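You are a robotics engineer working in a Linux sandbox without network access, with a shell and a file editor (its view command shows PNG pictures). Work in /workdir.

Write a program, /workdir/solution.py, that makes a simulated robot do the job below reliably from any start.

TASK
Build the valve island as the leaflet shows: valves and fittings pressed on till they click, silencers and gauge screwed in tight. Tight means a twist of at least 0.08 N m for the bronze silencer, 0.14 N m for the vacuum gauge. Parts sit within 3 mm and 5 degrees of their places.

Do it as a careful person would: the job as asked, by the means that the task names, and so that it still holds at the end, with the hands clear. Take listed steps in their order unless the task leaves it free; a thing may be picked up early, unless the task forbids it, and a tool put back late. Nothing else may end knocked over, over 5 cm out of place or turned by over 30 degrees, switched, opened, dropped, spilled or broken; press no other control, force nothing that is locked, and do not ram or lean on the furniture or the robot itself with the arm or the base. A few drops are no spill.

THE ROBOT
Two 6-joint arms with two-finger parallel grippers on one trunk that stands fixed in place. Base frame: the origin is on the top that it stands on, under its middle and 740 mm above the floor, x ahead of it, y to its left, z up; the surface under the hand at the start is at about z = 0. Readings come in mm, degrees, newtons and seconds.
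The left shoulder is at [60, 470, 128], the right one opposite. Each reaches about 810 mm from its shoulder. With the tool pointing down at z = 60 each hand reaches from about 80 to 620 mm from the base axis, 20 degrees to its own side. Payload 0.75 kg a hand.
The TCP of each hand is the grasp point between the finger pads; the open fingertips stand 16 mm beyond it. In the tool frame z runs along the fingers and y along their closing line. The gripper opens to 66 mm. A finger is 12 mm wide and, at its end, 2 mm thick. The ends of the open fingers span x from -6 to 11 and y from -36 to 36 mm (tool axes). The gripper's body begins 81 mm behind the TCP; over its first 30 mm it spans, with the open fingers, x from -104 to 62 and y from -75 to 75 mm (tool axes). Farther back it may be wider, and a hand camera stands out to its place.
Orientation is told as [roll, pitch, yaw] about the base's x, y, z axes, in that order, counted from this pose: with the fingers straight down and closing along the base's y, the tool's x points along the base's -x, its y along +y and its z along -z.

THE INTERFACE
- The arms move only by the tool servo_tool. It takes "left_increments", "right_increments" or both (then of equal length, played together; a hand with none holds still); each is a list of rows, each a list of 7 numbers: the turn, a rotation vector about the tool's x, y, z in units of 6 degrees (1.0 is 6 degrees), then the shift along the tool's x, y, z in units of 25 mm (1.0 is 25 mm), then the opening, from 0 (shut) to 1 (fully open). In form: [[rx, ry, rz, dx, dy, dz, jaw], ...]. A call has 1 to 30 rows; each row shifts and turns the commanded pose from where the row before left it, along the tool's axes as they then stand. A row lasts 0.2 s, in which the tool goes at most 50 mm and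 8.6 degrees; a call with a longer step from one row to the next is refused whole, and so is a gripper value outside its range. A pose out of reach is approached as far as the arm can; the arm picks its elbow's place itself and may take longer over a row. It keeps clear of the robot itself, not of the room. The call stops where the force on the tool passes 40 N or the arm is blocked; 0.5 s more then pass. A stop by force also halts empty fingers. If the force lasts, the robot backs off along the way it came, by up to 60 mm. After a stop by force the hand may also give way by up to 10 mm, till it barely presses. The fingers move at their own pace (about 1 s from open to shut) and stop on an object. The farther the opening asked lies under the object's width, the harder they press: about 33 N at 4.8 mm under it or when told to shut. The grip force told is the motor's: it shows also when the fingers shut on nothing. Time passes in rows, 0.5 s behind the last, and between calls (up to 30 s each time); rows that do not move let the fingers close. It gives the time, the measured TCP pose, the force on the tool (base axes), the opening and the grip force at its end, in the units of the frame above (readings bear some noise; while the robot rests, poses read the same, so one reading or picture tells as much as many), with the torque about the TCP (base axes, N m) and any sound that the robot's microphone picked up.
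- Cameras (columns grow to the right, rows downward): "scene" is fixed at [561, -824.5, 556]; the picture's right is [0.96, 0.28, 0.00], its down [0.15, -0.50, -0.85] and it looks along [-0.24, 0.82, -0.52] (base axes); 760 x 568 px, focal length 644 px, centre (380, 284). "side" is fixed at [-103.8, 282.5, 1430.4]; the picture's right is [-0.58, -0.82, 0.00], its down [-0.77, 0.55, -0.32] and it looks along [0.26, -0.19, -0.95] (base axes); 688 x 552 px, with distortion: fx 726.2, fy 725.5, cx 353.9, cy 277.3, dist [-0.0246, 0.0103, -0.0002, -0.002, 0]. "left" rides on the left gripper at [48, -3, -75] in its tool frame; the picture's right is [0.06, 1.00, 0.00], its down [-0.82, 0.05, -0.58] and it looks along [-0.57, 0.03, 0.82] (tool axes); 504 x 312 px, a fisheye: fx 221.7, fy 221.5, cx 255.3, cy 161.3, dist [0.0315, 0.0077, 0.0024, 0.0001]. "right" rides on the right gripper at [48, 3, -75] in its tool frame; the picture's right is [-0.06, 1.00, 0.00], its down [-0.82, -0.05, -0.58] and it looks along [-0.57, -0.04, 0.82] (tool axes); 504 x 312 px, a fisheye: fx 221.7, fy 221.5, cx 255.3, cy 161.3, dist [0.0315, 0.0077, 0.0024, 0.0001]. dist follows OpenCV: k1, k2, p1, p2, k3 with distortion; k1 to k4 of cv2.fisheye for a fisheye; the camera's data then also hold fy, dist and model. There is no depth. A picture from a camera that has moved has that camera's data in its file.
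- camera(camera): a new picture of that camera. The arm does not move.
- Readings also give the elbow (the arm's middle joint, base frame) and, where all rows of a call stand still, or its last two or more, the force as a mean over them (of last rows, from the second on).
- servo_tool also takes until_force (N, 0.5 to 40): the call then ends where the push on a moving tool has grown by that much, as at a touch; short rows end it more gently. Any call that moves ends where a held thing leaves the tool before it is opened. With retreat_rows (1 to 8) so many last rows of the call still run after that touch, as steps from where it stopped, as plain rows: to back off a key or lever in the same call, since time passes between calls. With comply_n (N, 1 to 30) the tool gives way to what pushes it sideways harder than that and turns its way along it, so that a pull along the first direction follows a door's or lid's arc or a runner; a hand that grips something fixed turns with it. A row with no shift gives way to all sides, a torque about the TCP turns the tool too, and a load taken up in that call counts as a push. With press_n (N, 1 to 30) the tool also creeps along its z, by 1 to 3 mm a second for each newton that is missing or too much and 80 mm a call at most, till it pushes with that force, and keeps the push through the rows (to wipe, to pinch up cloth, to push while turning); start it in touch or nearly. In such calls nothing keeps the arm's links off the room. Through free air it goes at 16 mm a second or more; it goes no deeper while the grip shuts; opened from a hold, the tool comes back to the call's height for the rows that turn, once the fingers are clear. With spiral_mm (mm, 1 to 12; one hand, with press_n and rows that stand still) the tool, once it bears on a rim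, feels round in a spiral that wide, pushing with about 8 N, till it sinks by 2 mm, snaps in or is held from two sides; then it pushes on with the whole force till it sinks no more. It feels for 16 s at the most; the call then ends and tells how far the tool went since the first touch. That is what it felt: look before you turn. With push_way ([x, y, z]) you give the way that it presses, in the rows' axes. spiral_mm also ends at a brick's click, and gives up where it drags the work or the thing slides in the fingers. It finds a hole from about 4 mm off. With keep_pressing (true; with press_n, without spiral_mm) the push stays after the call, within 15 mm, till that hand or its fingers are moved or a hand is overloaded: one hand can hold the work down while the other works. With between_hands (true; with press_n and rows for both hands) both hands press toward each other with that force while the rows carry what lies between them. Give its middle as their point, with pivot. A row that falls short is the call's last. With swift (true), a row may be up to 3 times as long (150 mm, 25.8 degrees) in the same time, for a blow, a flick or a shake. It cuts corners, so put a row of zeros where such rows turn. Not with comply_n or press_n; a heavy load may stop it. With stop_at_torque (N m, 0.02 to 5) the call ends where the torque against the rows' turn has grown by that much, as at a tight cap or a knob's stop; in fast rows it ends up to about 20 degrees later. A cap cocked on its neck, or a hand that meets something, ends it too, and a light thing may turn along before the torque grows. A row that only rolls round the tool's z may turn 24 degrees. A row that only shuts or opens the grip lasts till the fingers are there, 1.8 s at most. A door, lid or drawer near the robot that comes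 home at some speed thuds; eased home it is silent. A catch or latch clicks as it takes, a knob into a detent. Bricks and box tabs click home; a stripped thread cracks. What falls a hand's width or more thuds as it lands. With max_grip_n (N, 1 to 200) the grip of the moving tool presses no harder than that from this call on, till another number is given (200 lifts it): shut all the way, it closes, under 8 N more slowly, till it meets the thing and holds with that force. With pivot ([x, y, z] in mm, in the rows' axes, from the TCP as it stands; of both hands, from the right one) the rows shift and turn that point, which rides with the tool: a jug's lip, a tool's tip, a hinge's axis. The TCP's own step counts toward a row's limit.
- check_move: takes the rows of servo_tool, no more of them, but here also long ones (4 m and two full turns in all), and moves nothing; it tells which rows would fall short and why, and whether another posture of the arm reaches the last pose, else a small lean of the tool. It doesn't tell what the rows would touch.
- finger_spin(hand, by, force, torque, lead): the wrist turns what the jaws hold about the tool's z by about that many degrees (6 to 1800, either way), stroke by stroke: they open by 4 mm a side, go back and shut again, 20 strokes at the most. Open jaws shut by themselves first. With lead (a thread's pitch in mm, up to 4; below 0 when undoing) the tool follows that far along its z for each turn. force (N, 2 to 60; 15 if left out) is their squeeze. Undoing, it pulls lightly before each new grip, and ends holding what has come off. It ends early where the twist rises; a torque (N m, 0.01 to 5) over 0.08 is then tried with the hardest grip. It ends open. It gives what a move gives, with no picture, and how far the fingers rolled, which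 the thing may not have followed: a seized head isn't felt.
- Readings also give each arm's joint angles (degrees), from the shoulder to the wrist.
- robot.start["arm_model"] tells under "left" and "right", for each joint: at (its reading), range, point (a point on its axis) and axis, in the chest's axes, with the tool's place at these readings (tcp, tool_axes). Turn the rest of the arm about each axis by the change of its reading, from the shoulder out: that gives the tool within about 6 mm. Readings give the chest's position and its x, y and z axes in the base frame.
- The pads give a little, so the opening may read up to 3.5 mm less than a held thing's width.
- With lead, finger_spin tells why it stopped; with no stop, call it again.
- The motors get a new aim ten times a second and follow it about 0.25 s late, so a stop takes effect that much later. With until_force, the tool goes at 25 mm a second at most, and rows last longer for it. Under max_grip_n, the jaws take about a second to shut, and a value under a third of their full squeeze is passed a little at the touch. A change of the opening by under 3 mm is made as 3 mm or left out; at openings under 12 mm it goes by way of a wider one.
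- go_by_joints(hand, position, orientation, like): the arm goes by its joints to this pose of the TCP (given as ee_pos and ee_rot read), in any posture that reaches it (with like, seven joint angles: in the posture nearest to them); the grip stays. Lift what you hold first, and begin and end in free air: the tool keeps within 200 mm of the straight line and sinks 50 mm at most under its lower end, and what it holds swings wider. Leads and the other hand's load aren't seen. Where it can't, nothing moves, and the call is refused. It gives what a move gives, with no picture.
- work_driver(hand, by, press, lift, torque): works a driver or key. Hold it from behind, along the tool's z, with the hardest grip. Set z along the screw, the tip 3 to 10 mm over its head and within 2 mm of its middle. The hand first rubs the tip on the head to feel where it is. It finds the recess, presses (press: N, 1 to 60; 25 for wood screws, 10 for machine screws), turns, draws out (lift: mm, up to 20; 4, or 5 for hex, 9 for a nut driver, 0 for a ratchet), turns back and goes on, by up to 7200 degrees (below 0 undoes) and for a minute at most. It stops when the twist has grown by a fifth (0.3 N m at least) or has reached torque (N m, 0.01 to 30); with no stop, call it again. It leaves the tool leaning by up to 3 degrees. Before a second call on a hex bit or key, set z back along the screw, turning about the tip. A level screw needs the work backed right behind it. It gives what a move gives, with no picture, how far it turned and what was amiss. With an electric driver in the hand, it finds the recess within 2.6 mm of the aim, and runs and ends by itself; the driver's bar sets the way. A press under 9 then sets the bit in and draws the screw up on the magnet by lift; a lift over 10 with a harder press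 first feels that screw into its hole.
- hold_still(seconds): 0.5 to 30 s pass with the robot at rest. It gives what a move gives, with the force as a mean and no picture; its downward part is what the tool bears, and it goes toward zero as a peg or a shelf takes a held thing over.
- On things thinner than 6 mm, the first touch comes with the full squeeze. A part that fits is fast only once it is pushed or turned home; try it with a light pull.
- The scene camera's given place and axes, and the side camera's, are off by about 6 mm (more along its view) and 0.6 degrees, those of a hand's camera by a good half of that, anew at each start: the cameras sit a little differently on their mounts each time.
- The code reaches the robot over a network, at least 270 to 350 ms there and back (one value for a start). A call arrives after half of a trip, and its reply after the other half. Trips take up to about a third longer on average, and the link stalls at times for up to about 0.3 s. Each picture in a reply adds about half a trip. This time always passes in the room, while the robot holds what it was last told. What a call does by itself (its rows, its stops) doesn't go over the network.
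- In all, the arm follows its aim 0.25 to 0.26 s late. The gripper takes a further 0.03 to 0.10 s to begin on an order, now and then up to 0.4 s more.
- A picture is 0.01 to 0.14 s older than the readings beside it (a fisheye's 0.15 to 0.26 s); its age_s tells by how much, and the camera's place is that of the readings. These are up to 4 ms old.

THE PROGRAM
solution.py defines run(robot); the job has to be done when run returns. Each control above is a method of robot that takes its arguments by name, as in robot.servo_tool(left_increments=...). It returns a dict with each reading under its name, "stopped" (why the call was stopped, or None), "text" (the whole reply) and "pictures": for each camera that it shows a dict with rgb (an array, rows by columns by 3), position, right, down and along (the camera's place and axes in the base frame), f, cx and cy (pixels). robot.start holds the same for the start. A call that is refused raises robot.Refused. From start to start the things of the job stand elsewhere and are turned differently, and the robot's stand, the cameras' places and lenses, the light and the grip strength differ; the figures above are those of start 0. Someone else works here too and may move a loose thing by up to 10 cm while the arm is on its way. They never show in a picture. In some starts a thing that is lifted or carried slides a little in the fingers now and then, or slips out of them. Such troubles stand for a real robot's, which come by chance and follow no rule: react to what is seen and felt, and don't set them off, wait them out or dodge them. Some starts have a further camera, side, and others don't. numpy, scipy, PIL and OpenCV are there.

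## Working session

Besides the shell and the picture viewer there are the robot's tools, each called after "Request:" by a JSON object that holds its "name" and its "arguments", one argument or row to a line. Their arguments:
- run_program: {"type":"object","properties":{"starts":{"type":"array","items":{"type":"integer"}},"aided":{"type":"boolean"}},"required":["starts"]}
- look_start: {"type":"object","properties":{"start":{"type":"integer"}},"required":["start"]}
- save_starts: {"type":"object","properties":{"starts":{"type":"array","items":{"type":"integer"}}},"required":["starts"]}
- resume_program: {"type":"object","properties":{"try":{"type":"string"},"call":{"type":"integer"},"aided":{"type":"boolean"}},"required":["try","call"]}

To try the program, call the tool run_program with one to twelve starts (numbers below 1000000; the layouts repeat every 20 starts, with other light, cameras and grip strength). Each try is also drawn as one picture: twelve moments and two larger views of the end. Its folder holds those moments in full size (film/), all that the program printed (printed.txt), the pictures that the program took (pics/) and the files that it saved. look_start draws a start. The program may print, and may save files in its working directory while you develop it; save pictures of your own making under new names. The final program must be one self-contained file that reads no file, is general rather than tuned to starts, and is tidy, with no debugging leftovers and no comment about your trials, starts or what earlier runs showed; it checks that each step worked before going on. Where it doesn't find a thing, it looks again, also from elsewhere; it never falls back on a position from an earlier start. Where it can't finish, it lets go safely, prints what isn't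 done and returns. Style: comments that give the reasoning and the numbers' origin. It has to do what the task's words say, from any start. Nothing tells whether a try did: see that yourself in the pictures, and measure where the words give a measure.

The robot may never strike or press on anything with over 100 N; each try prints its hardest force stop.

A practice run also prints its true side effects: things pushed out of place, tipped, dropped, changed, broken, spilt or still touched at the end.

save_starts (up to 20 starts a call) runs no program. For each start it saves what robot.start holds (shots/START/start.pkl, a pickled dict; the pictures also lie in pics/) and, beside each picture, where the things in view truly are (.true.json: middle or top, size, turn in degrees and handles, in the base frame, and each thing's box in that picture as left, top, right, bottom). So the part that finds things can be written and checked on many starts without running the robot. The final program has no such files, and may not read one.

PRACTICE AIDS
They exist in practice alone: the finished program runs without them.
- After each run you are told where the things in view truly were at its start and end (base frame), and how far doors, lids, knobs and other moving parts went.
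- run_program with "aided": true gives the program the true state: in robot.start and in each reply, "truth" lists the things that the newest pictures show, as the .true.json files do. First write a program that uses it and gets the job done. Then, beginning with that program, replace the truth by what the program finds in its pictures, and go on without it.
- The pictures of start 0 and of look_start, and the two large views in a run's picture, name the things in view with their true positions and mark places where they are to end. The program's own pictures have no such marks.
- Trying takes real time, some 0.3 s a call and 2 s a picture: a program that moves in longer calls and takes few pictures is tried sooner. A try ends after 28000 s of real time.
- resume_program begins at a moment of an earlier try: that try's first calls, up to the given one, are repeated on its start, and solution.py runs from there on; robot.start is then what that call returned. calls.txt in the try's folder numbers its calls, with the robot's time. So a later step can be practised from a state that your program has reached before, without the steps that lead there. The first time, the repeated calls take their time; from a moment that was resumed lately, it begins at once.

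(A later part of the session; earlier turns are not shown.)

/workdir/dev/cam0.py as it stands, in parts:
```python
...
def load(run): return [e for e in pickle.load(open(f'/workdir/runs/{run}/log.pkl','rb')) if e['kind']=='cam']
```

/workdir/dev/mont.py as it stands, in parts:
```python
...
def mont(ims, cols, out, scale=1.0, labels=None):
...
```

```bash
cd /workdir && cat src/c_model.py src/d_view.py dev/dbg.py dev/e2.py dev/mont.py
```

```text
# ---------------------------------------------------------------- shapes

class Solid:
    """A convex prism along z, with the colour that it has in pictures. A round one shows no upright creases."""

    def __init__(self, outline, low, high, colour, is_round=False):
        self.outline, self.low, self.high = np.array(outline, float), low, high
        self.colour, self.is_round = colour, is_round
        along = unit(np.roll(self.outline, -1, 0) - self.outline)
        sides = np.c_[along[:, 1], -along[:, 0], np.zeros(len(along))]
        self.normals = np.vstack([sides, [0, 0, 1], [0, 0, -1]])
        self.depths = np.r_[(sides[:, :2] * self.outline).sum(1), high, -low]

    def edge_samples(self, spacing):
        """Rows of: point, tangent, the normals of the two faces that meet there, and whether it is a crease."""
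        rows, count = [], len(self.outline)
        for i, corner in enumerate(self.outline):
            following = self.outline[(i + 1) % count]
            edges = [((*corner, self.high), (*following, self.high), count, True),
                     ((*corner, self.low), (*following, self.low), count + 1, True),
                     ((*corner, self.low), (*corner, self.high), (i - 1) % count, not self.is_round)]
            for start, end, other, crease in edges[:1 if self.high - self.low < 0.1 else 3]:
                start, end = np.array(start), np.array(end)
                n = max(1, round(np.linalg.norm(end - start) / spacing))
                rows += [np.r_[start + (end - start) * (k + 0.5) / n, unit(end - start), self.normals[i],
                               self.normals[other], crease] for k in range(n)]
        return np.array(rows)


def box(x0, x1, y0, y1, low, high, colour):
    return Solid([(x0, y0), (x1, y0), (x1, y1), (x0, y1)], low, high, colour)


def rod(radius, low, high, colour, x=0.0, y=0.0, sides=20):
    angles = np.arange(sides) * 2 * np.pi / sides
    return Solid(np.c_[x + radius * np.cos(angles), y + radius * np.sin(angles)], low, high, colour, sides > 8)


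def hole(radius, z, x=0.0, y=0.0):
    return rod(radius, z - 0.01, z, "hole", x, y, 14)


class Shape:
    """Solids in one frame, with points on their edges to be found in pictures."""

    def __init__(self, solids, spacing=1.5):
        self.solids = solids
        samples = [s.edge_samples(max(spacing, np.ptp(s.outline, axis=0).max() / 50)) for s in solids]
        self.owner = np.concatenate([np.full(len(rows), i) for i, rows in enumerate(samples)])
        rows = np.vstack(samples)
        self.points, self.tangents, self.face_a, self.face_b = (rows[:, i:i + 3] for i in (0, 3, 6, 9))
        self.crease = rows[:, 12] > 0
        self.flat = np.array([s.high - s.low < 0.1 for s in solids])[self.owner]

    def hides(self, points, eye, owner=None):
        """Which points lie behind one of the solids (other than their own) as seen from eye."""
        hidden = np.zeros(len(points), bool)
        for i, solid in enumerate(self.solids):
            if solid.high - solid.low > 0.1:
                rate = (eye - points) @ solid.normals.T + 1e-9
                cross = (solid.depths - 0.15 - points @ solid.normals.T) / rate
                inside = (np.where(rate < 0, cross, 0).max(1).clip(0) < np.where(rate > 0, cross, 1).min(1).clip(None, 1))
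                hidden |= inside if owner is None else inside & (owner != i)
        return hidden

    def seen_from(self, eye):
        """The indices of the edge points that show from eye, and whether each lies on its solid's outline."""
        a, b = (((eye - self.points) * face).sum(1) > 0 for face in (self.face_a, self.face_b))
        shown = np.flatnonzero(np.where(self.flat, b, (a != b) | (a & b & self.crease)))
        shown = shown[~self.hides(self.points[shown], eye, self.owner[shown])]
        return shown, (a != b)[shown] | self.flat[shown]


# The manifold block, measured in pictures from all sides. Its x runs along it toward the robot's right, its y away
# from the robot, and z = 0 is the bench.
BLOCK_TOP, PEG_TOP = 36.0, 50.0
STATIONS = (-66.0, -22.0, 22.0, 66.0)
FITTING_ROW, THICK_ROW, THIN_ROW = -36.0, 2.0, 34.0
SILENCER_PORTS, GAUGE_PORT = ((-122.0, 28.0), (-122.0, -28.0)), (122.0, 0.0)
BLOCK = Shape([box(-159.4, 159.4, -64.7, 64.7, 3.8, 8.3, "plate"), box(-145, 145, -55, 55, 8.3, BLOCK_TOP, "metal")]
              + [rod(4.15, BLOCK_TOP, 49.8, "brass", x, THICK_ROW, 14) for x in STATIONS]
              + [rod(2.8, BLOCK_TOP, 49.8, "brass", x, THIN_ROW, 12) for x in STATIONS]
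              + [hole(4.3, BLOCK_TOP, x, FITTING_ROW) for x in STATIONS]
              + [hole(5.1, BLOCK_TOP, x, y) for x, y in (*SILENCER_PORTS, GAUGE_PORT)], 2.0)


# ---------------------------------------------------------------- pictures

def sample(image, pixels):
    """The image at pixels of any shape, interpolated."""
    flat = np.asarray(pixels, np.float32).reshape(-1, 2)
    padded = np.pad(flat, ((0, -len(flat) % 1024 + (0 if len(flat) else 1024)), (0, 0))).reshape(-1, 1024, 2)
    values = cv2.remap(image, padded, None, cv2.INTER_LINEAR, borderMode=cv2.BORDER_REPLICATE)
    return values.reshape(-1, *image.shape[2:])[:len(flat)].reshape(*np.shape(pixels)[:-1], *image.shape[2:])


class View:
    """A hand camera's picture with the pose that it was taken from."""

    def __init__(self, picture, arm):
        self.arm, self.q, self.gap = arm, arm.q.copy(), arm.gap
        self.rgb = picture["rgb"]
        self.focal, self.centre = np.array([picture["f"], picture["fy"]]), np.array([picture["cx"], picture["cy"]])
        self.dist = picture["dist"]
        self.image = cv2.GaussianBlur(self.rgb.astype(np.float32), (0, 0), 0.7)
        self.camera = arm.tool @ arm.mount
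        rows, columns = np.indices(self.rgb.shape[:2])
        # The fisheye's image circle fades out beyond 246 px.
        inside = np.hypot(columns - self.centre[0], rows - self.centre[1]) < 246
        inside[[0, 1, -2, -1]] = False
        self.free = (inside & ~self.finger_mask()).astype(np.float32)

    def finger_mask(self):
        mask = np.zeros(self.rgb.shape[:2], np.uint8)
        for side in (-1, 1):
            x = 255 + side * self.gap * 1.05
            cv2.fillConvexPoly(mask, np.int32([(x - side * 14, 104), (255 + side * 260, 160), (255 + side * 260, 320), (x + side * 25, 320)]), 1)
        return mask > 0

    def bend(self, angle):
        square = angle * angle
        return 1 + square * (self.dist[0] + square * (self.dist[1] + square * (self.dist[2] + square * self.dist[3])))

    def pixels(self, points):
        """Where points given in the camera's frame show."""
        radius = np.hypot(points[..., 0], points[..., 1]) + 1e-9
        angle = np.arctan2(radius, points[..., 2])
        return points[..., :2] * (angle * self.bend(np.minimum(angle, 1.4)) / radius)[..., None] * self.focal + self.centre

    def project(self, points):
        return self.pixels(apply(inverse(self.camera), points))

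    def rays(self, pixels):
        """The directions in the base frame that pixels look along."""
        flat = (np.asarray(pixels, float) - self.centre) / self.focal
        radius = np.linalg.norm(flat, axis=-1) + 1e-9
        angle = radius
        for _ in range(6):
            angle = radius / self.bend(angle)
        rays = np.concatenate([flat * (np.sin(angle) / radius)[..., None], np.cos(angle)[..., None]], -1)
        return rays @ self.camera[:3, :3].T

    def is_free(self, pixels):
        return sample(self.free, pixels) > 0.99

    def outline(self, shape, pose, blockers=()):
        """The shape's edge points that can be seen: their indices, pixels and unit normals in the picture."""
        local = inverse(self.camera) @ pose
        shown, outer = shape.seen_from(inverse(local)[:3, 3])
        points = shape.points[shown]
        pixels = self.pixels(apply(local, points))
        along = unit(self.pixels(apply(local, points + 0.5 * shape.tangents[shown])) - pixels)
        keep = self.is_free(pixels)
        for other, other_pose in blockers:
            keep &= ~other.hides(apply(inverse(other_pose) @ pose, points), apply(inverse(other_pose), self.camera[:3, 3]))
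        return shown[keep], pixels[keep], np.c_[-along[:, 1], along[:, 0]][keep], outer[keep]

    def find_edges(self, pixels, normals, reach):
        """For each pixel the offset of the likeliest edge along its normal, and a weight from the edge's strength."""
        steps = np.arange(-reach - 1, reach + 1.01, 0.5)
        line = pixels[:, None] + steps[:, None] * normals[:, None]
        across = np.c_[-normals[:, 1], normals[:, 0]][:, None]
        colours = sum(sample(self.image, line + k * across) for k in (-1, 0, 1)) / 3
        # Grain grows with the root of the brightness, so edges are weighed against that.
        slope = np.linalg.norm(colours[:, 2:] - colours[:, :-2], axis=2) * 10 / np.sqrt(colours.mean(2)[:, 1:-1] + 20)
        before, here, after = slope[:, :-2], slope[:, 1:-1], slope[:, 2:]
        steps = steps[2:-2]
        merit = np.where((here >= after) & (here > before), np.minimum(here, 25 + 0.1 * here), 0)
        merit *= np.exp(-0.5 * (steps / (0.7 * reach)) ** 2)
        best = merit.argmax(1)
        a, b, c = (values[np.arange(len(pixels)), best] for values in (before, here, after))
        offset = steps[best] + 0.5 * np.clip(0.5 * (a - c) / np.minimum(a - 2 * b + c, -1e-6), -1, 1)
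        return offset, np.where(merit.max(1) > 0, np.clip((b - 3) / 12, 0, 1), 0)


def fit_edges(views, shape, pose, spread, reaches=(6, 4, 3, 2, 1.5), blockers=(), prior=None):
    """Moves a shape till its edges lie on those of the pictures.

    spread is how far the pose may stray from prior (or from where it starts) along and about the shape's axes.
    Returns the pose and the share of the edge points that were found within a pixel.
    """
    prior = pose if prior is None else prior
    stiffness = np.diag(2 / np.array(spread, float) ** 2)
    share = 0.0
    for reach in reaches:
        found = []
        for view in views:
            shown, pixels, normals, _ = view.outline(shape, pose, blockers)
            if len(shown) >= 8:
                offset, weight = view.find_edges(pixels, normals, reach)
                found.append((view, shape.points[shown], normals, (pixels * normals).sum(1) + offset, weight))
        if not found:
            return pose, 0.0

        def misses(pose):
            return np.concatenate([goal - (view.project(apply(pose, points)) * normals).sum(1)
                                   for view, points, normals, goal, _ in found])

        weight = np.concatenate([entry[4] for entry in found])
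        miss = misses(pose)
        slopes = np.stack([(miss - misses(pose @ nudge)) / 0.01 for nudge in NUDGES], 1)
        for _ in range(3):
            trust = weight / (1 + (miss / (0.25 * reach + 0.1)) ** 2)
            pose = pose @ from_vector(np.linalg.solve(
                slopes.T @ (slopes * trust[:, None]) + stiffness,
                slopes.T @ (trust * miss) - stiffness @ to_vector(inverse(prior) @ pose)))
            miss = misses(pose)
        share = float((weight * (np.abs(miss) < 1)).mean())
    return pose, share


NUDGES = [from_vector(0.01 * row) for row in np.eye(6)]


def aim_roughly(view, shape, pose, degrees):
    """Tries all small turns of the camera, and returns the shape's pose for the one that suits its edges best."""
    slope_x, slope_y = (cv2.Sobel(view.image, -1, *order) / 8 for order in ((1, 0), (0, 1)))
    level = np.sqrt(view.image.mean(2) + 20) / 10
    maps = np.stack([cv2.GaussianBlur(np.minimum(np.linalg.norm(slope_x * np.cos(a) + slope_y * np.sin(a), axis=2) / level, 12)
                                      * view.free, (0, 0), 1.5) for a in np.arange(8) * np.pi / 8])
    maps -= 0.6 * maps.mean(0)      # clutter has edges every way, and so scores little
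    shown, pixels, normals, _ = view.outline(shape, pose)
    way = np.round(np.arctan2(normals[:, 1], normals[:, 0]) / np.pi * 8).astype(int) % 8
    points = apply(inverse(view.camera) @ pose, shape.points[shown])
    flow = [view.pixels(apply(turn(1), points)) - pixels for turn in (rot_x, rot_y, rot_z)]
    pans = np.stack(np.meshgrid(*[np.arange(-degrees, degrees + 0.01, 0.4)] * 2), -1).reshape(-1, 2)
    best_score, best = -np.inf, None
    for roll in np.arange(-0.7 * degrees, 0.7 * degrees + 0.01, 1.4):
        moved = pixels + roll * flow[2] + pans[:, :1, None] * flow[0] + pans[:, 1:, None] * flow[1] + 0.5
        scores = maps[way, moved[..., 1].clip(0, maps.shape[1] - 1).astype(int),
                      moved[..., 0].clip(0, maps.shape[2] - 1).astype(int)].sum(1)
        if scores.max() > best_score:
            best_score, best = scores.max(), np.r_[0, 0, 0, pans[scores.argmax()], roll]
    return view.camera @ from_vector(best) @ inverse(view.camera) @ pose


def calibrate(arms, sightings, block):
    """Finds each arm's joint offsets and camera mount, and the block's place, from sightings of the block.

    A sighting is (arm, readings, the block's pose in the camera's frame). The block lies level on the bench, which
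    ties all to the base frame. Returns the block's pose and each sighting's miss in standard deviations.
    """
    def unpack(x):
        return ({arm: (x[12 * i:12 * i + 6], arm.told_mount @ from_vector(x[12 * i + 6:12 * i + 12]))
                 for i, arm in enumerate(arms)}, shift(x[-3], x[-2]) @ rot_z(x[-1]))

    def misses(x):
        state, place = unpack(x)
        # Sightings scatter by 0.5 mm and 0.25 degrees about the fit, from the play in the gears.
        return np.array([to_vector(inverse(forward(arm.side, q + state[arm][0])) @ place @ inverse(state[arm][1] @ seen))
                         for arm, q, seen in sightings]) / [0.5, 0.5, 0.5, 0.25, 0.25, 0.25]

    spread = np.tile([1.5, 1, 1, 3, 3, 3, 2.5, 2.5, 2.5, 0.35, 0.35, 0.35], len(arms))
    start = np.concatenate([np.r_[arm.offset, to_vector(inverse(arm.told_mount) @ arm.mount)] for arm in arms]
                           + [block[:2, 3], [heading(block[:3, 0])]])
    x = least_squares(lambda x: np.r_[misses(x).ravel(), x[:-3] / spread], start, loss="soft_l1", f_scale=2.0,
                      xtol=1e-5, ftol=1e-4).x
    state, place = unpack(x)
    for arm in arms:
        arm.offset, arm.mount = state[arm]
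    return place, np.sqrt((misses(x) ** 2).mean(1))


def camera_at(arm, target, distance, bearing, dip, roll=0.0):
    """The tool pose whose camera looks at target from distance, toward a bearing and dip degrees below level.

    With no roll the camera is on the near side of the fingers.
    """
    along = (rot_z(bearing) @ rot_y(dip))[:3, 0]
    right = rot_z(bearing)[:3, 1]
    camera = make_pose(np.array([right, np.cross(along, right), along]).T, np.asarray(target) - distance * along)
    return camera @ rot_z(roll) @ inverse(arm.mount)


# ---- development only
import pickle, time
np.set_printoptions(suppress=True, linewidth=170, precision=2)
LOG = []
def note(kind, **k): LOG.append(dict(kind=kind, **k))
def save():
    pickle.dump(LOG, open('log.pkl', 'wb'))
_look = Arm.look
def look(self, tag=''):
    o = self.robot.camera(camera=self.side); pic = o['pictures'][self.side]
    self.truth = o.get('truth')
    note('cam', h=self.side, pic=pic, q=self.q.copy(), gap=self.gap, offset=self.offset.copy(), mount=self.mount.copy(), told=self.told_mount, truth=o.get('truth'), tag=tag, clock=self.reply['clock'],
         other={a.side: (a.q.copy(), a.offset.copy(), a.gap) for a in ARMS})
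    return View(pic, self)
Arm.look = look
ARMS = []
def truth_of(things, name): return [t for t in things if t['name'] == name]
def aided_block(robot):
    m = truth_of(robot.start['truth'], 'manifold block')[0]
    return shift(*m['centre'][:2]) @ rot_z(m['yaw'])
def quick_cal(robot):
    L,R=Arm(robot,'left'),Arm(robot,'right'); ARMS[:]=[L,R]
    block=aided_block(robot); sight=[]
    for a in (L,R): a.resync()
    park={a:a.joints_for(shift(250,-SIGN[a.side]*400,220)@FINGERS_DOWN) for a in (L,R)}
    L.swing([park[L]])
    for a in (R,L):
        s=SIGN[a.side]; c=block[:3,3]
        for dy,dist,b,dip,roll in ((-40,200,0,85,0),(-40,190,60,80,0),(-70,150,105,65,0),(-20,200,70,45,0),(0,190,20,45,0),(-60,170,-25,60,0),(-60,190,-70,95,0)):
            t=camera_at(a,[c[0],c[1]+s*dy,36],dist,s*b,dip,roll); q=a.joints_for(t)
            if not np.isfinite(q).all() or q[2]<25 or (q>JOINT_HIGH-3).any(): print('skip',q); continue
            a.swing([q],rest=1); v=a.look('cal'); t0=time.process_time()
            p=aim_roughly(v,BLOCK,block,7 if len([x for x in sight if x[0] is a])<3 else 2); p,sh=fit_edges([v],BLOCK,p,(10,10,10,5,5,5),(6,5,4,3,2,2,1.5))
            sight.append((a,v.q,inverse(v.camera)@p)); block,m=calibrate([L,R],sight,block)
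            print(a.side,q,a.q-q,to_vector(inverse(block)@p),round(sh,2),m[-1].round(1),round(time.process_time()-t0,1))
        a.swing([park[a]])
    for a in (L,R): print(a.side,a.offset,to_vector(inverse(a.told_mount)@a.mount))
    print(to_vector(block),m)
    return L,R,block,park
def run(robot):
    try: run2(robot)
    finally: save(); print(' '*3000)
def run2(robot):
    L,R,block,park=quick_cal(robot)
    rng=np.random.default_rng(0)
    # fingers
    for a in (R,L):
        a.swing([a.joints_for(shift(250,-SIGN[a.side]*60,150)@rot_y(28)@FINGERS_DOWN)],rest=1)
        for g in (66,55,44,33,22,11,0): a.set_gap(g); a.look('finger')
        a.set_gap(66); a.swing([park[a]])
    # the other gripper
    for yaw in (0,90,180-15,45):
        tl=shift(300,110,200)@rot_z(-yaw)@FINGERS_DOWN
        L.swing([L.joints_for(tl)],rest=1)
        R.swing([R.joints_for(camera_at(R,[300,110,290],230,90,15))],rest=1); R.take(R.reply); L.take(R.reply); R.look('other')
    L.swing([park[L]]); R.swing([park[R]])
    # precision
    for i in range(8):
        t=shift(*rng.uniform([250,-300,100],[450,-100,150]))@rot_z(rng.uniform(0,90))@rot_y(-rng.uniform(0,45))@FINGERS_DOWN
        q=R.joints_for(shift(z=30)@t); R.swing([q]); print('swing',R.tool[:3,3]-t[:3,3]-[0,0,30],R.q-q)
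        R.glide(shift(z=10)@t); print(' glide',R.tool[:3,3]-t[:3,3]-[0,0,10],R.q-R.joints_for(shift(z=10)@t))
        for k in range(6):
            left=R.settle(shift(z=10)@t,0.4,1); print('   settle',R.tool[:3,3]-t[:3,3]-[0,0,10],R.q-R.joints_for(shift(z=10)@t),R.q-R.command)
            if left<0.4: break
        R.glide(t,3); print(' glide',R.tool[:3,3]-t[:3,3],R.q-R.joints_for(t))
import cv2, numpy as np, sys
def mont(ims, cols, out, scale=1.0, labels=None):
    ims=[cv2.resize(i,None,fx=scale,fy=scale,interpolation=cv2.INTER_CUBIC if scale>1 else cv2.INTER_AREA) if scale!=1 else i.copy() for i in ims]
    h=max(i.shape[0] for i in ims); w=max(i.shape[1] for i in ims)
    rows=(len(ims)+cols-1)//cols
    M=np.zeros((rows*h,cols*w,3),np.uint8)
    for k,i in enumerate(ims):
        if i.ndim==2: i=cv2.cvtColor(i,cv2.COLOR_GRAY2BGR)
        if labels: cv2.putText(i,str(labels[k]),(4,16),cv2.FONT_HERSHEY_SIMPLEX,0.55,(0,255,255),1,cv2.LINE_AA)
        M[k//cols*h:k//cols*h+i.shape[0],k%cols*w:k%cols*w+i.shape[1]]=i
    cv2.imwrite(out,M)
```

```bash
cd /workdir && ls start0/pics shots/0/pics && cat > tmp/v1.py <<'E'
import sys; sys.path.insert(0,'dev')
import pickle, cv2, numpy as np
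from mont import mont
L=pickle.load(open('runs/005_start0/log.pkl','rb'))
f=[e for e in L if e.get('tag')=='finger']
mont([e['pic']['rgb'][:,:,::-1].copy() for e in (f[0],f[2],f[4],f[6],f[7],f[13])],3,'tmp/a.png',1.3,[f"{e['h']} {e['gap']}" for e in (f[0],f[2],f[4],f[6],f[7],f[13])])
f=[e for e in L if e.get('tag')=='other']
mont([e['pic']['rgb'][:,:,::-1].copy() for e in f],2,'tmp/b.png',1.9)
E
python3 tmp/v1.py
```

```text
shots/0/pics:
000_left.json
000_left.png
000_left.true.json
000_right.json
000_right.png
000_right.true.json
000_scene.json
000_scene.png
000_scene.true.json
000_side.json
000_side.png
000_side.true.json

start0/pics:
000_left.json
000_left.png
000_right.json
000_right.png
000_scene.json
000_scene.png
000_side.json
000_side.png
```

View /workdir/tmp/a.png

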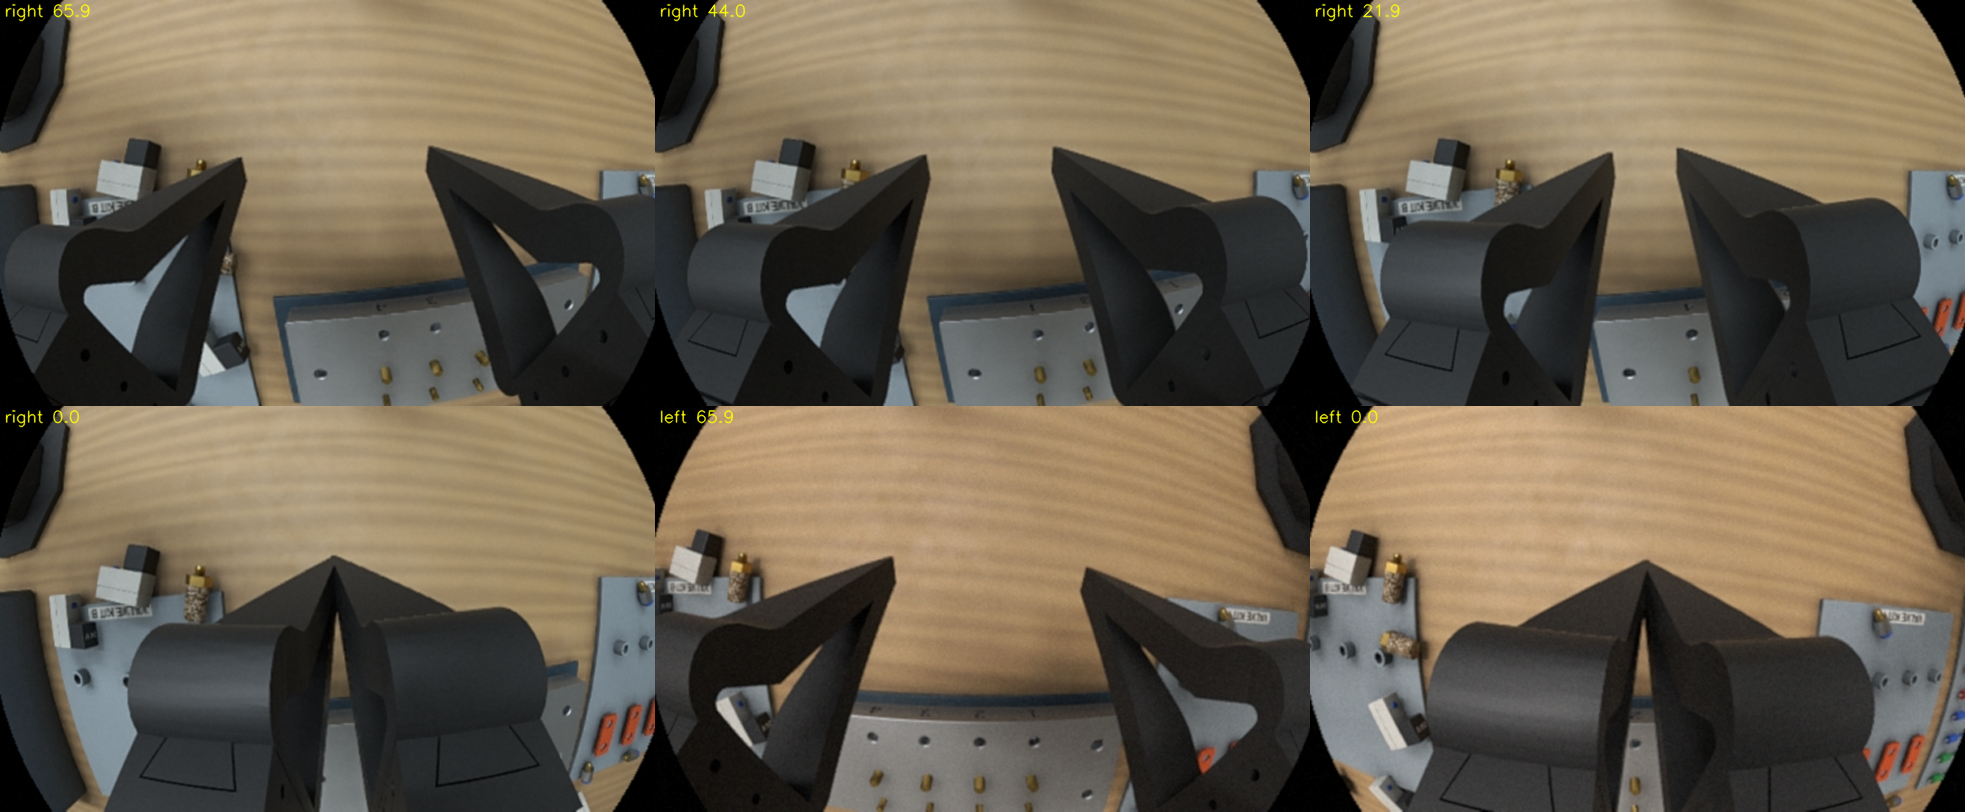

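View /workdir/tmp/b.png

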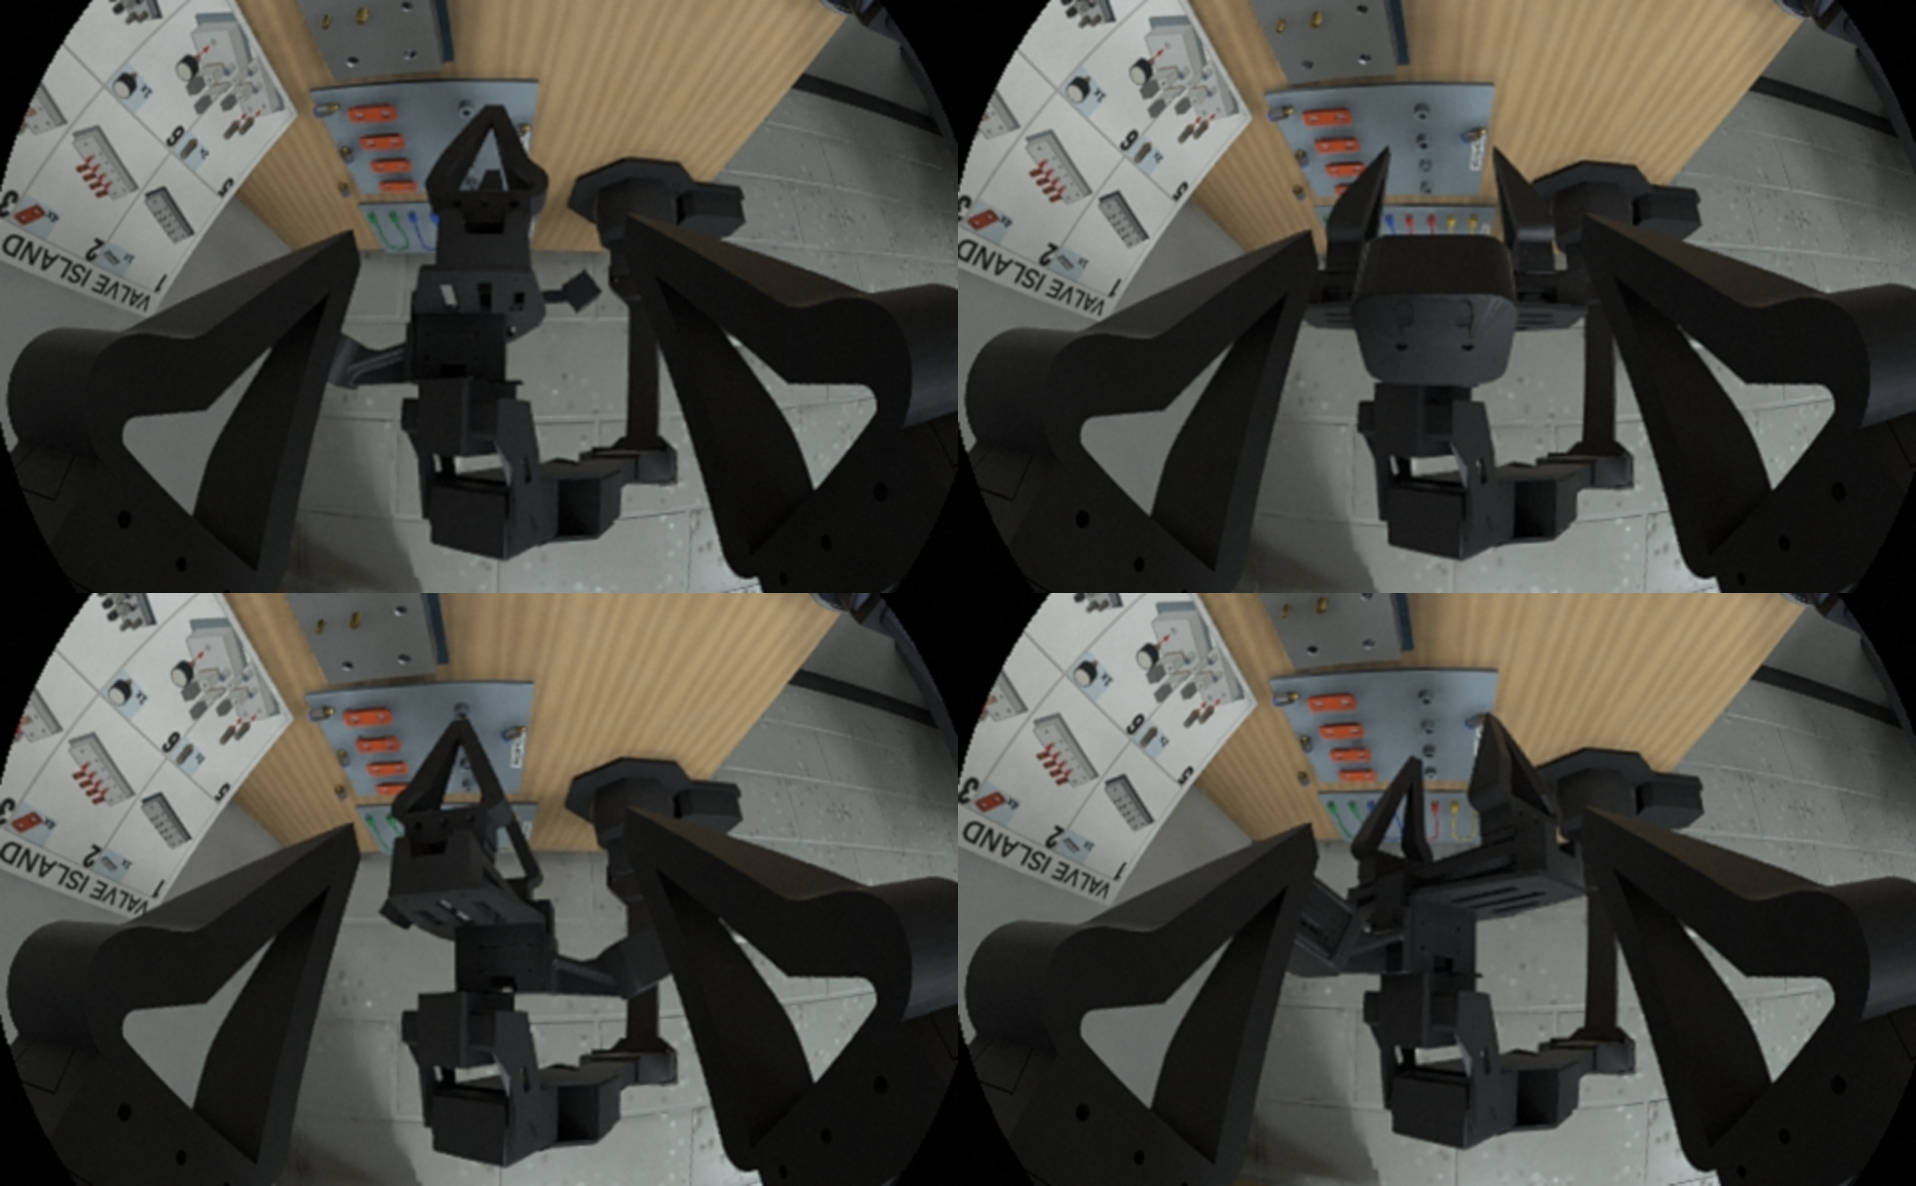

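View /workdir/start0/pics/000_side.png

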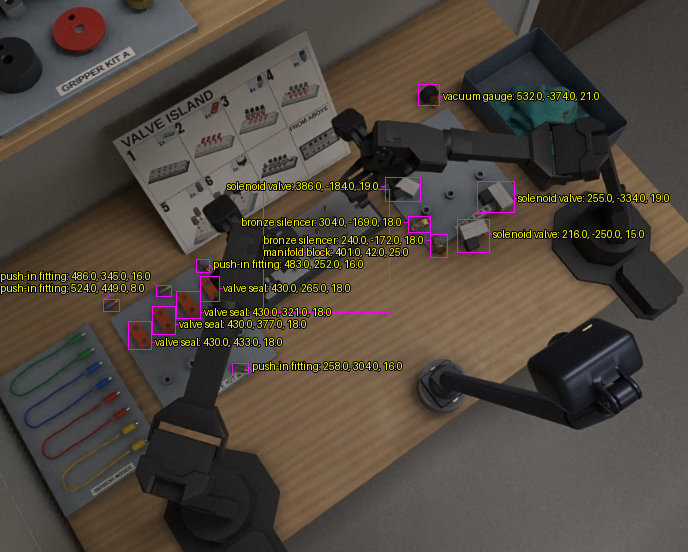

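View /workdir/start0/pics/000_scene.png

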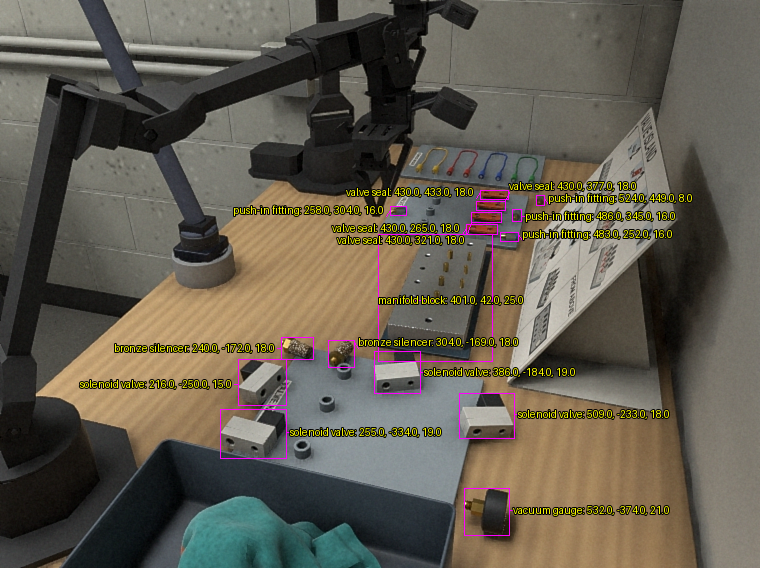

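```bash
cd /workdir && head -70 runs/005_start0/printed.txt; cat > tmp/v2.py <<'E'
import sys; sys.path.insert(0,'dev')
import pickle, numpy as np
from lib import *
np.set_printoptions(suppress=True, linewidth=170, precision=4)
L=pickle.load(open('runs/005_start0/log.pkl','rb'))
for e in L[:14]:
    p=e['pic']; print(e['h'],e['q'],p['position'],p['along'])
s=pickle.load(open('shots/0/start.pkl','rb'))
print({k:v for k,v in s.items() if k not in('pictures','text','arm_model')})
E
python3 tmp/v2.py
```

```text
skip [47.79   nan   nan   nan   nan   nan]
skip [54.73   nan   nan   nan   nan   nan]
right [ 52.82  47.64  42.13  -8.    96.49 -56.1 ] [-0.14  0.29 -1.01 -0.    0.   -0.26] [ 0.26 -6.34 -1.04 -1.26 -0.08  0.1 ] 0.74 0.0 0.6
right [ 51.81  27.88  72.98   4.29  70.59 -22.73] [-0.08  0.42 -0.2   0.14  0.17 -0.07] [ 3.71 -0.64 -2.61 -0.91 -0.2  -2.39] 0.82 0.5 0.5
right [63.45 38.24 56.74 -5.99 79.16 43.51] [-0.03  0.05 -0.43 -0.04  0.36  0.01] [ 0.08 -1.05 -0.99 -0.57  0.13  0.14] 0.83 0.4 0.8
right [55.59 47.49 39.47  6.44 95.16 79.68] [-0.15  0.01 -0.19  0.16  0.01 -0.05] [-0.41 -1.01  0.02 -0.39 -0.05 -0.24] 0.78 0.3 0.4
right [40.26 32.69 68.6  42.12 69.79 97.23] [-0.04  0.18  0.34 -0.02 -0.23 -0.3 ] [-1.18  0.22  0.93 -0.58  0.17 -0.25] 0.9 0.5 0.4
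skip [42.01   nan   nan   nan   nan   nan]
skip [49.69   nan   nan   nan   nan   nan]
left [ 46.77  32.8   68.99  -8.7   83.58 -60.34] [ 0.11 -0.08 -0.09  0.02  0.01  0.13] [-14.41 -10.42   1.2   -3.04   1.42  -2.06] 0.85 0.1 1.3
left [ 43.54  17.12  89.63   5.87  66.79 -34.4 ] [-0.09  0.17 -0.26  0.25  0.18 -0.16] [-1.04 -0.18 -0.19 -0.59 -0.14 -0.07] 0.75 0.6 0.9
left [56.78 23.24 81.51 -5.1  70.1  32.61] [ 0.06 -0.22  0.06 -0.12  0.18 -0.08] [ 3.7   0.34  0.5   0.81 -0.45 -0.28] 0.76 0.6 0.8
left [49.08 30.63 69.07  5.85 83.69 67.02] [-0.13  0.07 -0.26  0.24  0.08  0.12] [-0.39  1.17  0.09 -0.25 -0.1   0.17] 0.72 0.4 0.7
left [31.14 23.83 82.92 43.13 71.65 81.16] [-0.18  0.07  0.07 -0.11 -0.16 -0.13] [ 0.72 -1.87  0.75 -1.06  0.    0.2 ] 0.93 0.9 0.7
left [ 0.79 -0.05 -0.26 -1.25 -2.19  2.93] [-1.48 -0.2   3.87  0.14  0.17  0.1 ]
right [ 0.48  0.27 -0.31 -1.63 -1.45 -2.07] [-1.49  1.69 -1.52 -0.09  0.28  0.19]
[406.34  40.54   0.     0.     0.   -87.8 ] [0.74 0.88 0.87 0.44 1.07 0.39 0.67 1.26 0.89 0.85]
swing [ 0.17 -1.4  -0.61] [-0.27 -0.03  0.05  0.39 -0.01 -0.46]
 glide [ 0.43 -0.12  0.63] [-0.18 -0.13  0.01  0.23 -0.22 -0.41]
   settle [ 0.2   0.62 -0.48] [ 0.09  0.1   0.09 -0.44 -0.22  0.33] [-0.26  0.02 -0.11  0.04 -0.6  -0.36]
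   settle [0.33 0.45 1.2 ] [ 0.12  0.11 -0.43  0.25  0.61  0.12] [ 0.14  1.55  0.52 -0.14  0.02  0.24]
   settle [-0.16 -0.86 -1.87] [-0.1   0.07  0.33 -0.26 -0.36 -0.09] [ 0.04  1.62 -0.22  0.02  0.17  0.03]
   settle [-0.72  0.94 -0.12] [ 0.05  0.07 -0.24  0.73  0.19 -0.29] [-0.2   1.69  0.61  0.32 -0.15 -0.18]
   settle [ 0.52 -0.59 -0.51] [-0.06  0.03  0.17 -0.47 -0.2   0.6 ] [ 0.03  1.72 -0.28  0.28  0.16 -0.06]
   settle [-0.68 -0.55 -0.5 ] [-0.08 -0.04  0.01  0.53  0.1  -0.69] [-0.34  1.68  0.79  0.39 -0.25 -0.27]
 glide [-0.66  0.03  0.94] [ 0.04 -0.15 -0.14  0.54  0.3  -0.68]
swing [-0.89 -0.93  2.37] [ 0.01 -0.43  0.07 -0.35  0.21  0.3 ]
 glide [ 0.38 -1.48  1.7 ] [-0.19 -0.26  0.02 -0.05  0.17 -0.03]
   settle [-0.41 -0.05 -2.57] [-0.    0.22  0.15  0.25 -0.09 -0.55] [-0.31  0.08 -0.05 -0.    0.42 -0.27]
   settle [-0.5   0.53 -1.91] [ 0.22  0.21 -0.05 -0.85  0.02  1.05] [-0.08  1.83  0.97 -0.42 -0.06  0.31]
   settle [ 0.17  0.29 -0.56] [-0.14  0.15 -0.09  0.76  0.19 -1.01] [ 0.07  1.98 -0.19 -0.09  0.11 -0.23]
   settle [-0.01 -0.46 -1.4 ] [-0.04  0.15 -0.04 -0.24  0.18  0.28] [-0.26  2.13 -0.23  0.09  0.8  -0.42]
   settle [-0.9   0.52  0.11] [ 0.07 -0.05  0.03  0.14  0.12  0.06] [-0.18  2.08 -0.21 -0.19  0.92  0.11]
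   settle [ 1.9  -0.48  1.46] [ 0.03 -0.07 -0.02 -0.74 -0.56  0.47] [ 0.14  0.46  0.84 -0.5   0.36  0.52]
 glide [ 0.37 -0.15  0.44] [-0.12 -0.03  0.05  0.64 -0.08 -0.76]
swing [-0.33  1.97 -1.19] [ 0.18  0.14  0.09  0.12 -0.32 -0.11]
 glide [-0.47 -0.03  0.9 ] [ 0.   -0.14 -0.06  0.2   0.18 -0.08]
   settle [-0.24 -0.28  0.02] [-0.05 -0.05  0.02  0.14  0.04 -0.06] [ 0.12 -0.15 -0.24  0.59  0.58 -0.34]
 glide [-0.29 -0.74  1.28] [-0.11 -0.19 -0.1   0.32  0.29 -0.18]
swing [ 1.31 -0.48  1.83] [-0.25 -0.3   0.08  0.1  -0.27 -0.38]
 glide [ 0.32  0.3  -0.15] [-0.08 -0.01  0.06  0.11 -0.24 -0.26]
   settle [-0.46  0.32 -0.18] [ 0.19  0.18 -0.22 -0.23  0.37  0.45] [-0.06  0.29  0.7   0.13 -0.03 -0.09]
   settle [ 0.13 -0.32 -1.13] [-0.16  0.2  -0.11  0.34  0.19 -0.46] [ 0.07  2.02 -0.47  0.04  0.67 -0.07]
   settle [ 0.39  0.03 -1.5 ] [-0.05  0.1   0.19 -0.05 -0.35 -0.04] [-0.26  2.12 -0.28  0.42  0.32 -0.59]
   settle [-1.34  0.28  0.52] [ 0.19 -0.03 -0.09  0.03  0.29  0.42] [-0.07  2.09  0.69  0.02  0.09 -0.13]
   settle [1.07 0.1  0.75] [-0.23 -0.02 -0.13  0.26 -0.05 -0.49] [-0.01  0.54 -0.5   0.26  0.55 -0.14]
   settle [-0.16 -0.65 -0.76] [ 0.15 -0.03  0.23 -0.45 -0.09  0.16] [-0.16  0.53 -0.27  0.23 -0.05 -0.46]
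 glide [-0.03  0.43  0.14] [-0.04 -0.01 -0.02  0.17 -0.1   0.14]
swing [-0.13  1.58 -0.15] [ 0.61  0.24 -0.17 -0.59 -0.13  0.97]
 glide [-0.98  0.18  0.86] [ 0.37 -0.2  -0.07 -0.47  0.21  0.68]
   settle [ 0.66 -0.44 -0.65] [-0.44  0.1   0.1   0.59 -0.11 -0.85] [ 0.1  -0.22 -0.17 -0.13  0.45  0.11]
   settle [ 0.3  -0.44 -0.52] [ 0.14  0.11 -0.05 -0.51  0.05  0.27] [-0.05  1.01  0.84 -0.22 -0.02 -0.1 ]
   settle [0.48 0.69 0.25] [ 0.04  0.11 -0.09  0.05 -0.12  0.11] [ 0.28  1.12 -0.31 -0.59  0.37  0.49]
   settle [-0.28  0.65  0.04] [-0.02  0.07 -0.04  0.32  0.04  0.08] [ 0.26  1.19 -0.35 -0.32 -0.1   0.46]
   settle [ 0.37 -1.61 -0.92] [-0.46  0.02  0.11  0.25  0.15 -0.91] [-0.17  1.21 -0.23  0.35  0.01 -0.53]
   settle [ 0.01  0.12 -0.06] [ 0.3  -0.01 -0.01 -0.54 -0.1   0.88] [-0.16  1.19  0.82 -0.19  0.42 -0.12]
 glide [0.34 0.17 0.91] [ 0.24 -0.12 -0.08 -0.52 -0.08  0.72]
swing [-0.64 -1.9   1.94] [ 0.09 -0.45  0.16 -0.56  0.24  0.34]
 glide [ 0.12 -0.93  1.41] [-0.11 -0.23  0.04  0.08  0.13 -0.08]
   settle [ 0.77  0.46 -0.32] [-0.01  0.2  -0.21 -0.13  0.08 -0.24] [-0.24  0.09  0.69  0.13  0.57  0.04]
   settle [-1.33  1.1  -2.17] [ 0.23  0.2   0.14 -0.01 -0.22  0.24] [-0.    1.85 -0.24 -0.31  0.35 -0.2 ]
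   settle [-0.33 -0.65 -1.26] [-0.11  0.12 -0.01  0.27  0.29  0.04] [ 0.17  1.96  0.82 -0.02  0.12  0.31]
   settle [1.41 0.25 1.18] [ 0.03  0.01 -0.18 -0.51 -0.08  0.07] [-0.08  1.97  0.64 -0.1   0.55  0.34]
   settle [-0.1  -0.16 -0.07] [-0.19 -0.    0.03  0.61  0.05 -0.56] [ 0.02  1.96 -0.39  0.09  0.09 -0.28]
 glide [ 0.15 -0.27  0.97] [-0.06 -0.1  -0.06  0.06  0.13 -0.19]
swing [0.6  0.89 0.7 ] [ 0.1   0.24 -0.5  -0.22  0.45  0.01]
 glide [ 0.44 -1.69  1.94] [-0.32 -0.17 -0.21  0.07  0.59 -0.26]
   settle [-0.31  0.32 -0.81] [ 0.07 -0.01  0.21  0.07 -0.32 -0.25] [-0.37 -0.08 -0.2   0.31  0.62 -0.7 ]
   settle [ 0.43 -0.29  0.14] [ 0.07  0.03 -0.12 -0.42  0.07  0.45] [-0.01 -0.04  0.74 -0.11  0.17 -0.25]
   settle [-0.12  0.61  0.31] [-0.01  0.03 -0.07  0.25  0.08  0.02] [-0.02  1.5  -0.39 -0.28  0.76  0.24]
right [ 52.6879  47.9292  41.1184  -7.9992  96.4904 -56.3609] [420.2 -88.  173.4] [-0.1038  0.4166 -0.9031]
right [ 51.7259  28.3064  72.7852   4.4305  70.7621 -22.8042] [ 350.2 -110.9  174. ] [ 0.2277  0.662  -0.7141]
right [63.4186 38.2874 56.3081 -6.0321 79.5247 43.5187] [269.8  -2.7 171. ] [ 0.6581  0.2053 -0.7244]
right [55.434  47.4948 39.28    6.5986 95.1715 79.6379] [321.7  18.5 184.4] [ 0.4154 -0.2326 -0.8794]
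right [40.2164 32.866  68.9386 42.1048 69.5608 96.9312] [405.3 -31.9 223.2] [-0.0875  0.0794 -0.993 ]
left [ 46.875   32.7215  68.9009  -8.6831  83.5916 -60.2136] [423.9 167.3 173.2] [-0.1052 -0.4118 -0.9052]
left [ 43.4546  17.2885  89.3675   6.1197  66.9718 -34.5622] [361.1 199.2 180.3] [ 0.1845 -0.6645 -0.7242]
left [56.8309 23.0214 81.5669 -5.2161 70.2787 32.5333] [283.4  98.1 175.2] [ 0.6271 -0.2422 -0.7403]
left [48.9551 30.7008 68.805   6.0893 83.7746 67.1386] [329.1  71.4 187.5] [ 0.4326  0.1958 -0.88  ]
left [30.9554 23.8999 82.9925 43.0247 71.4842 81.0288] [411.7 122.8 228. ] [-0.0295 -0.0984 -0.9947]
right [ 55.0444  29.3093  66.6079  24.8435 101.0891  58.5491] [241.1 -57.  244.2] [ 0.0877 -0.0551 -0.9947]
right [ 55.0314  29.3559  66.4794  24.8386 101.0921  58.5175] [241.2 -56.7 244.6] [ 0.0883 -0.0543 -0.9947]
right [ 55.0679  29.3882  66.3768  24.85   101.1581  58.5988] [240.8 -56.6 244.9] [ 0.0881 -0.0542 -0.9946]
right [ 55.1253  29.405   66.2991  24.8267 101.1722  58.634 ] [240.6 -56.3 245. ] [ 0.0883 -0.0542 -0.9946]
{'stopped': None, 'clock': 0.0, 'left_ee_pos': [296.7, 193.9, 284.3], 'left_ee_rot': [0.6, 0.5, -0.1], 'left_contact_force': [0.0, 0.5, 0.4], 'left_torque': [0.02, 0.02, -0.01], 'left_finger_gap': 65.9, 'left_grip_force': 0.1, 'left_joint angles': [49.4, 2.4, 0.0, 76.3, 0.0, 102.1, 49.3], 'left_elbow': [107.1, 415.0, 425.0], 'right_ee_pos': [343.0, -87.8, 222.7], 'right_ee_rot': [-0.6, 0.5, 0.2], 'right_contact_force': [0.1, -0.4, -0.1], 'right_torque': [0.0, -0.01, 0.0], 'right_finger_gap': 65.9, 'right_grip_force': 0.0, 'right_joint angles': [53.5, 25.3, 0.0, 55.3, 0.0, 100.2, 53.3], 'right_elbow': [167.9, -324.0, 373.9], 'chest position': [-0.1, -0.1, 128.1], 'chest axes': [[1.0, 0.0, 0.0], [0.0, 1.0, 0.0], [0.0, 0.0, 1.0]]}
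```

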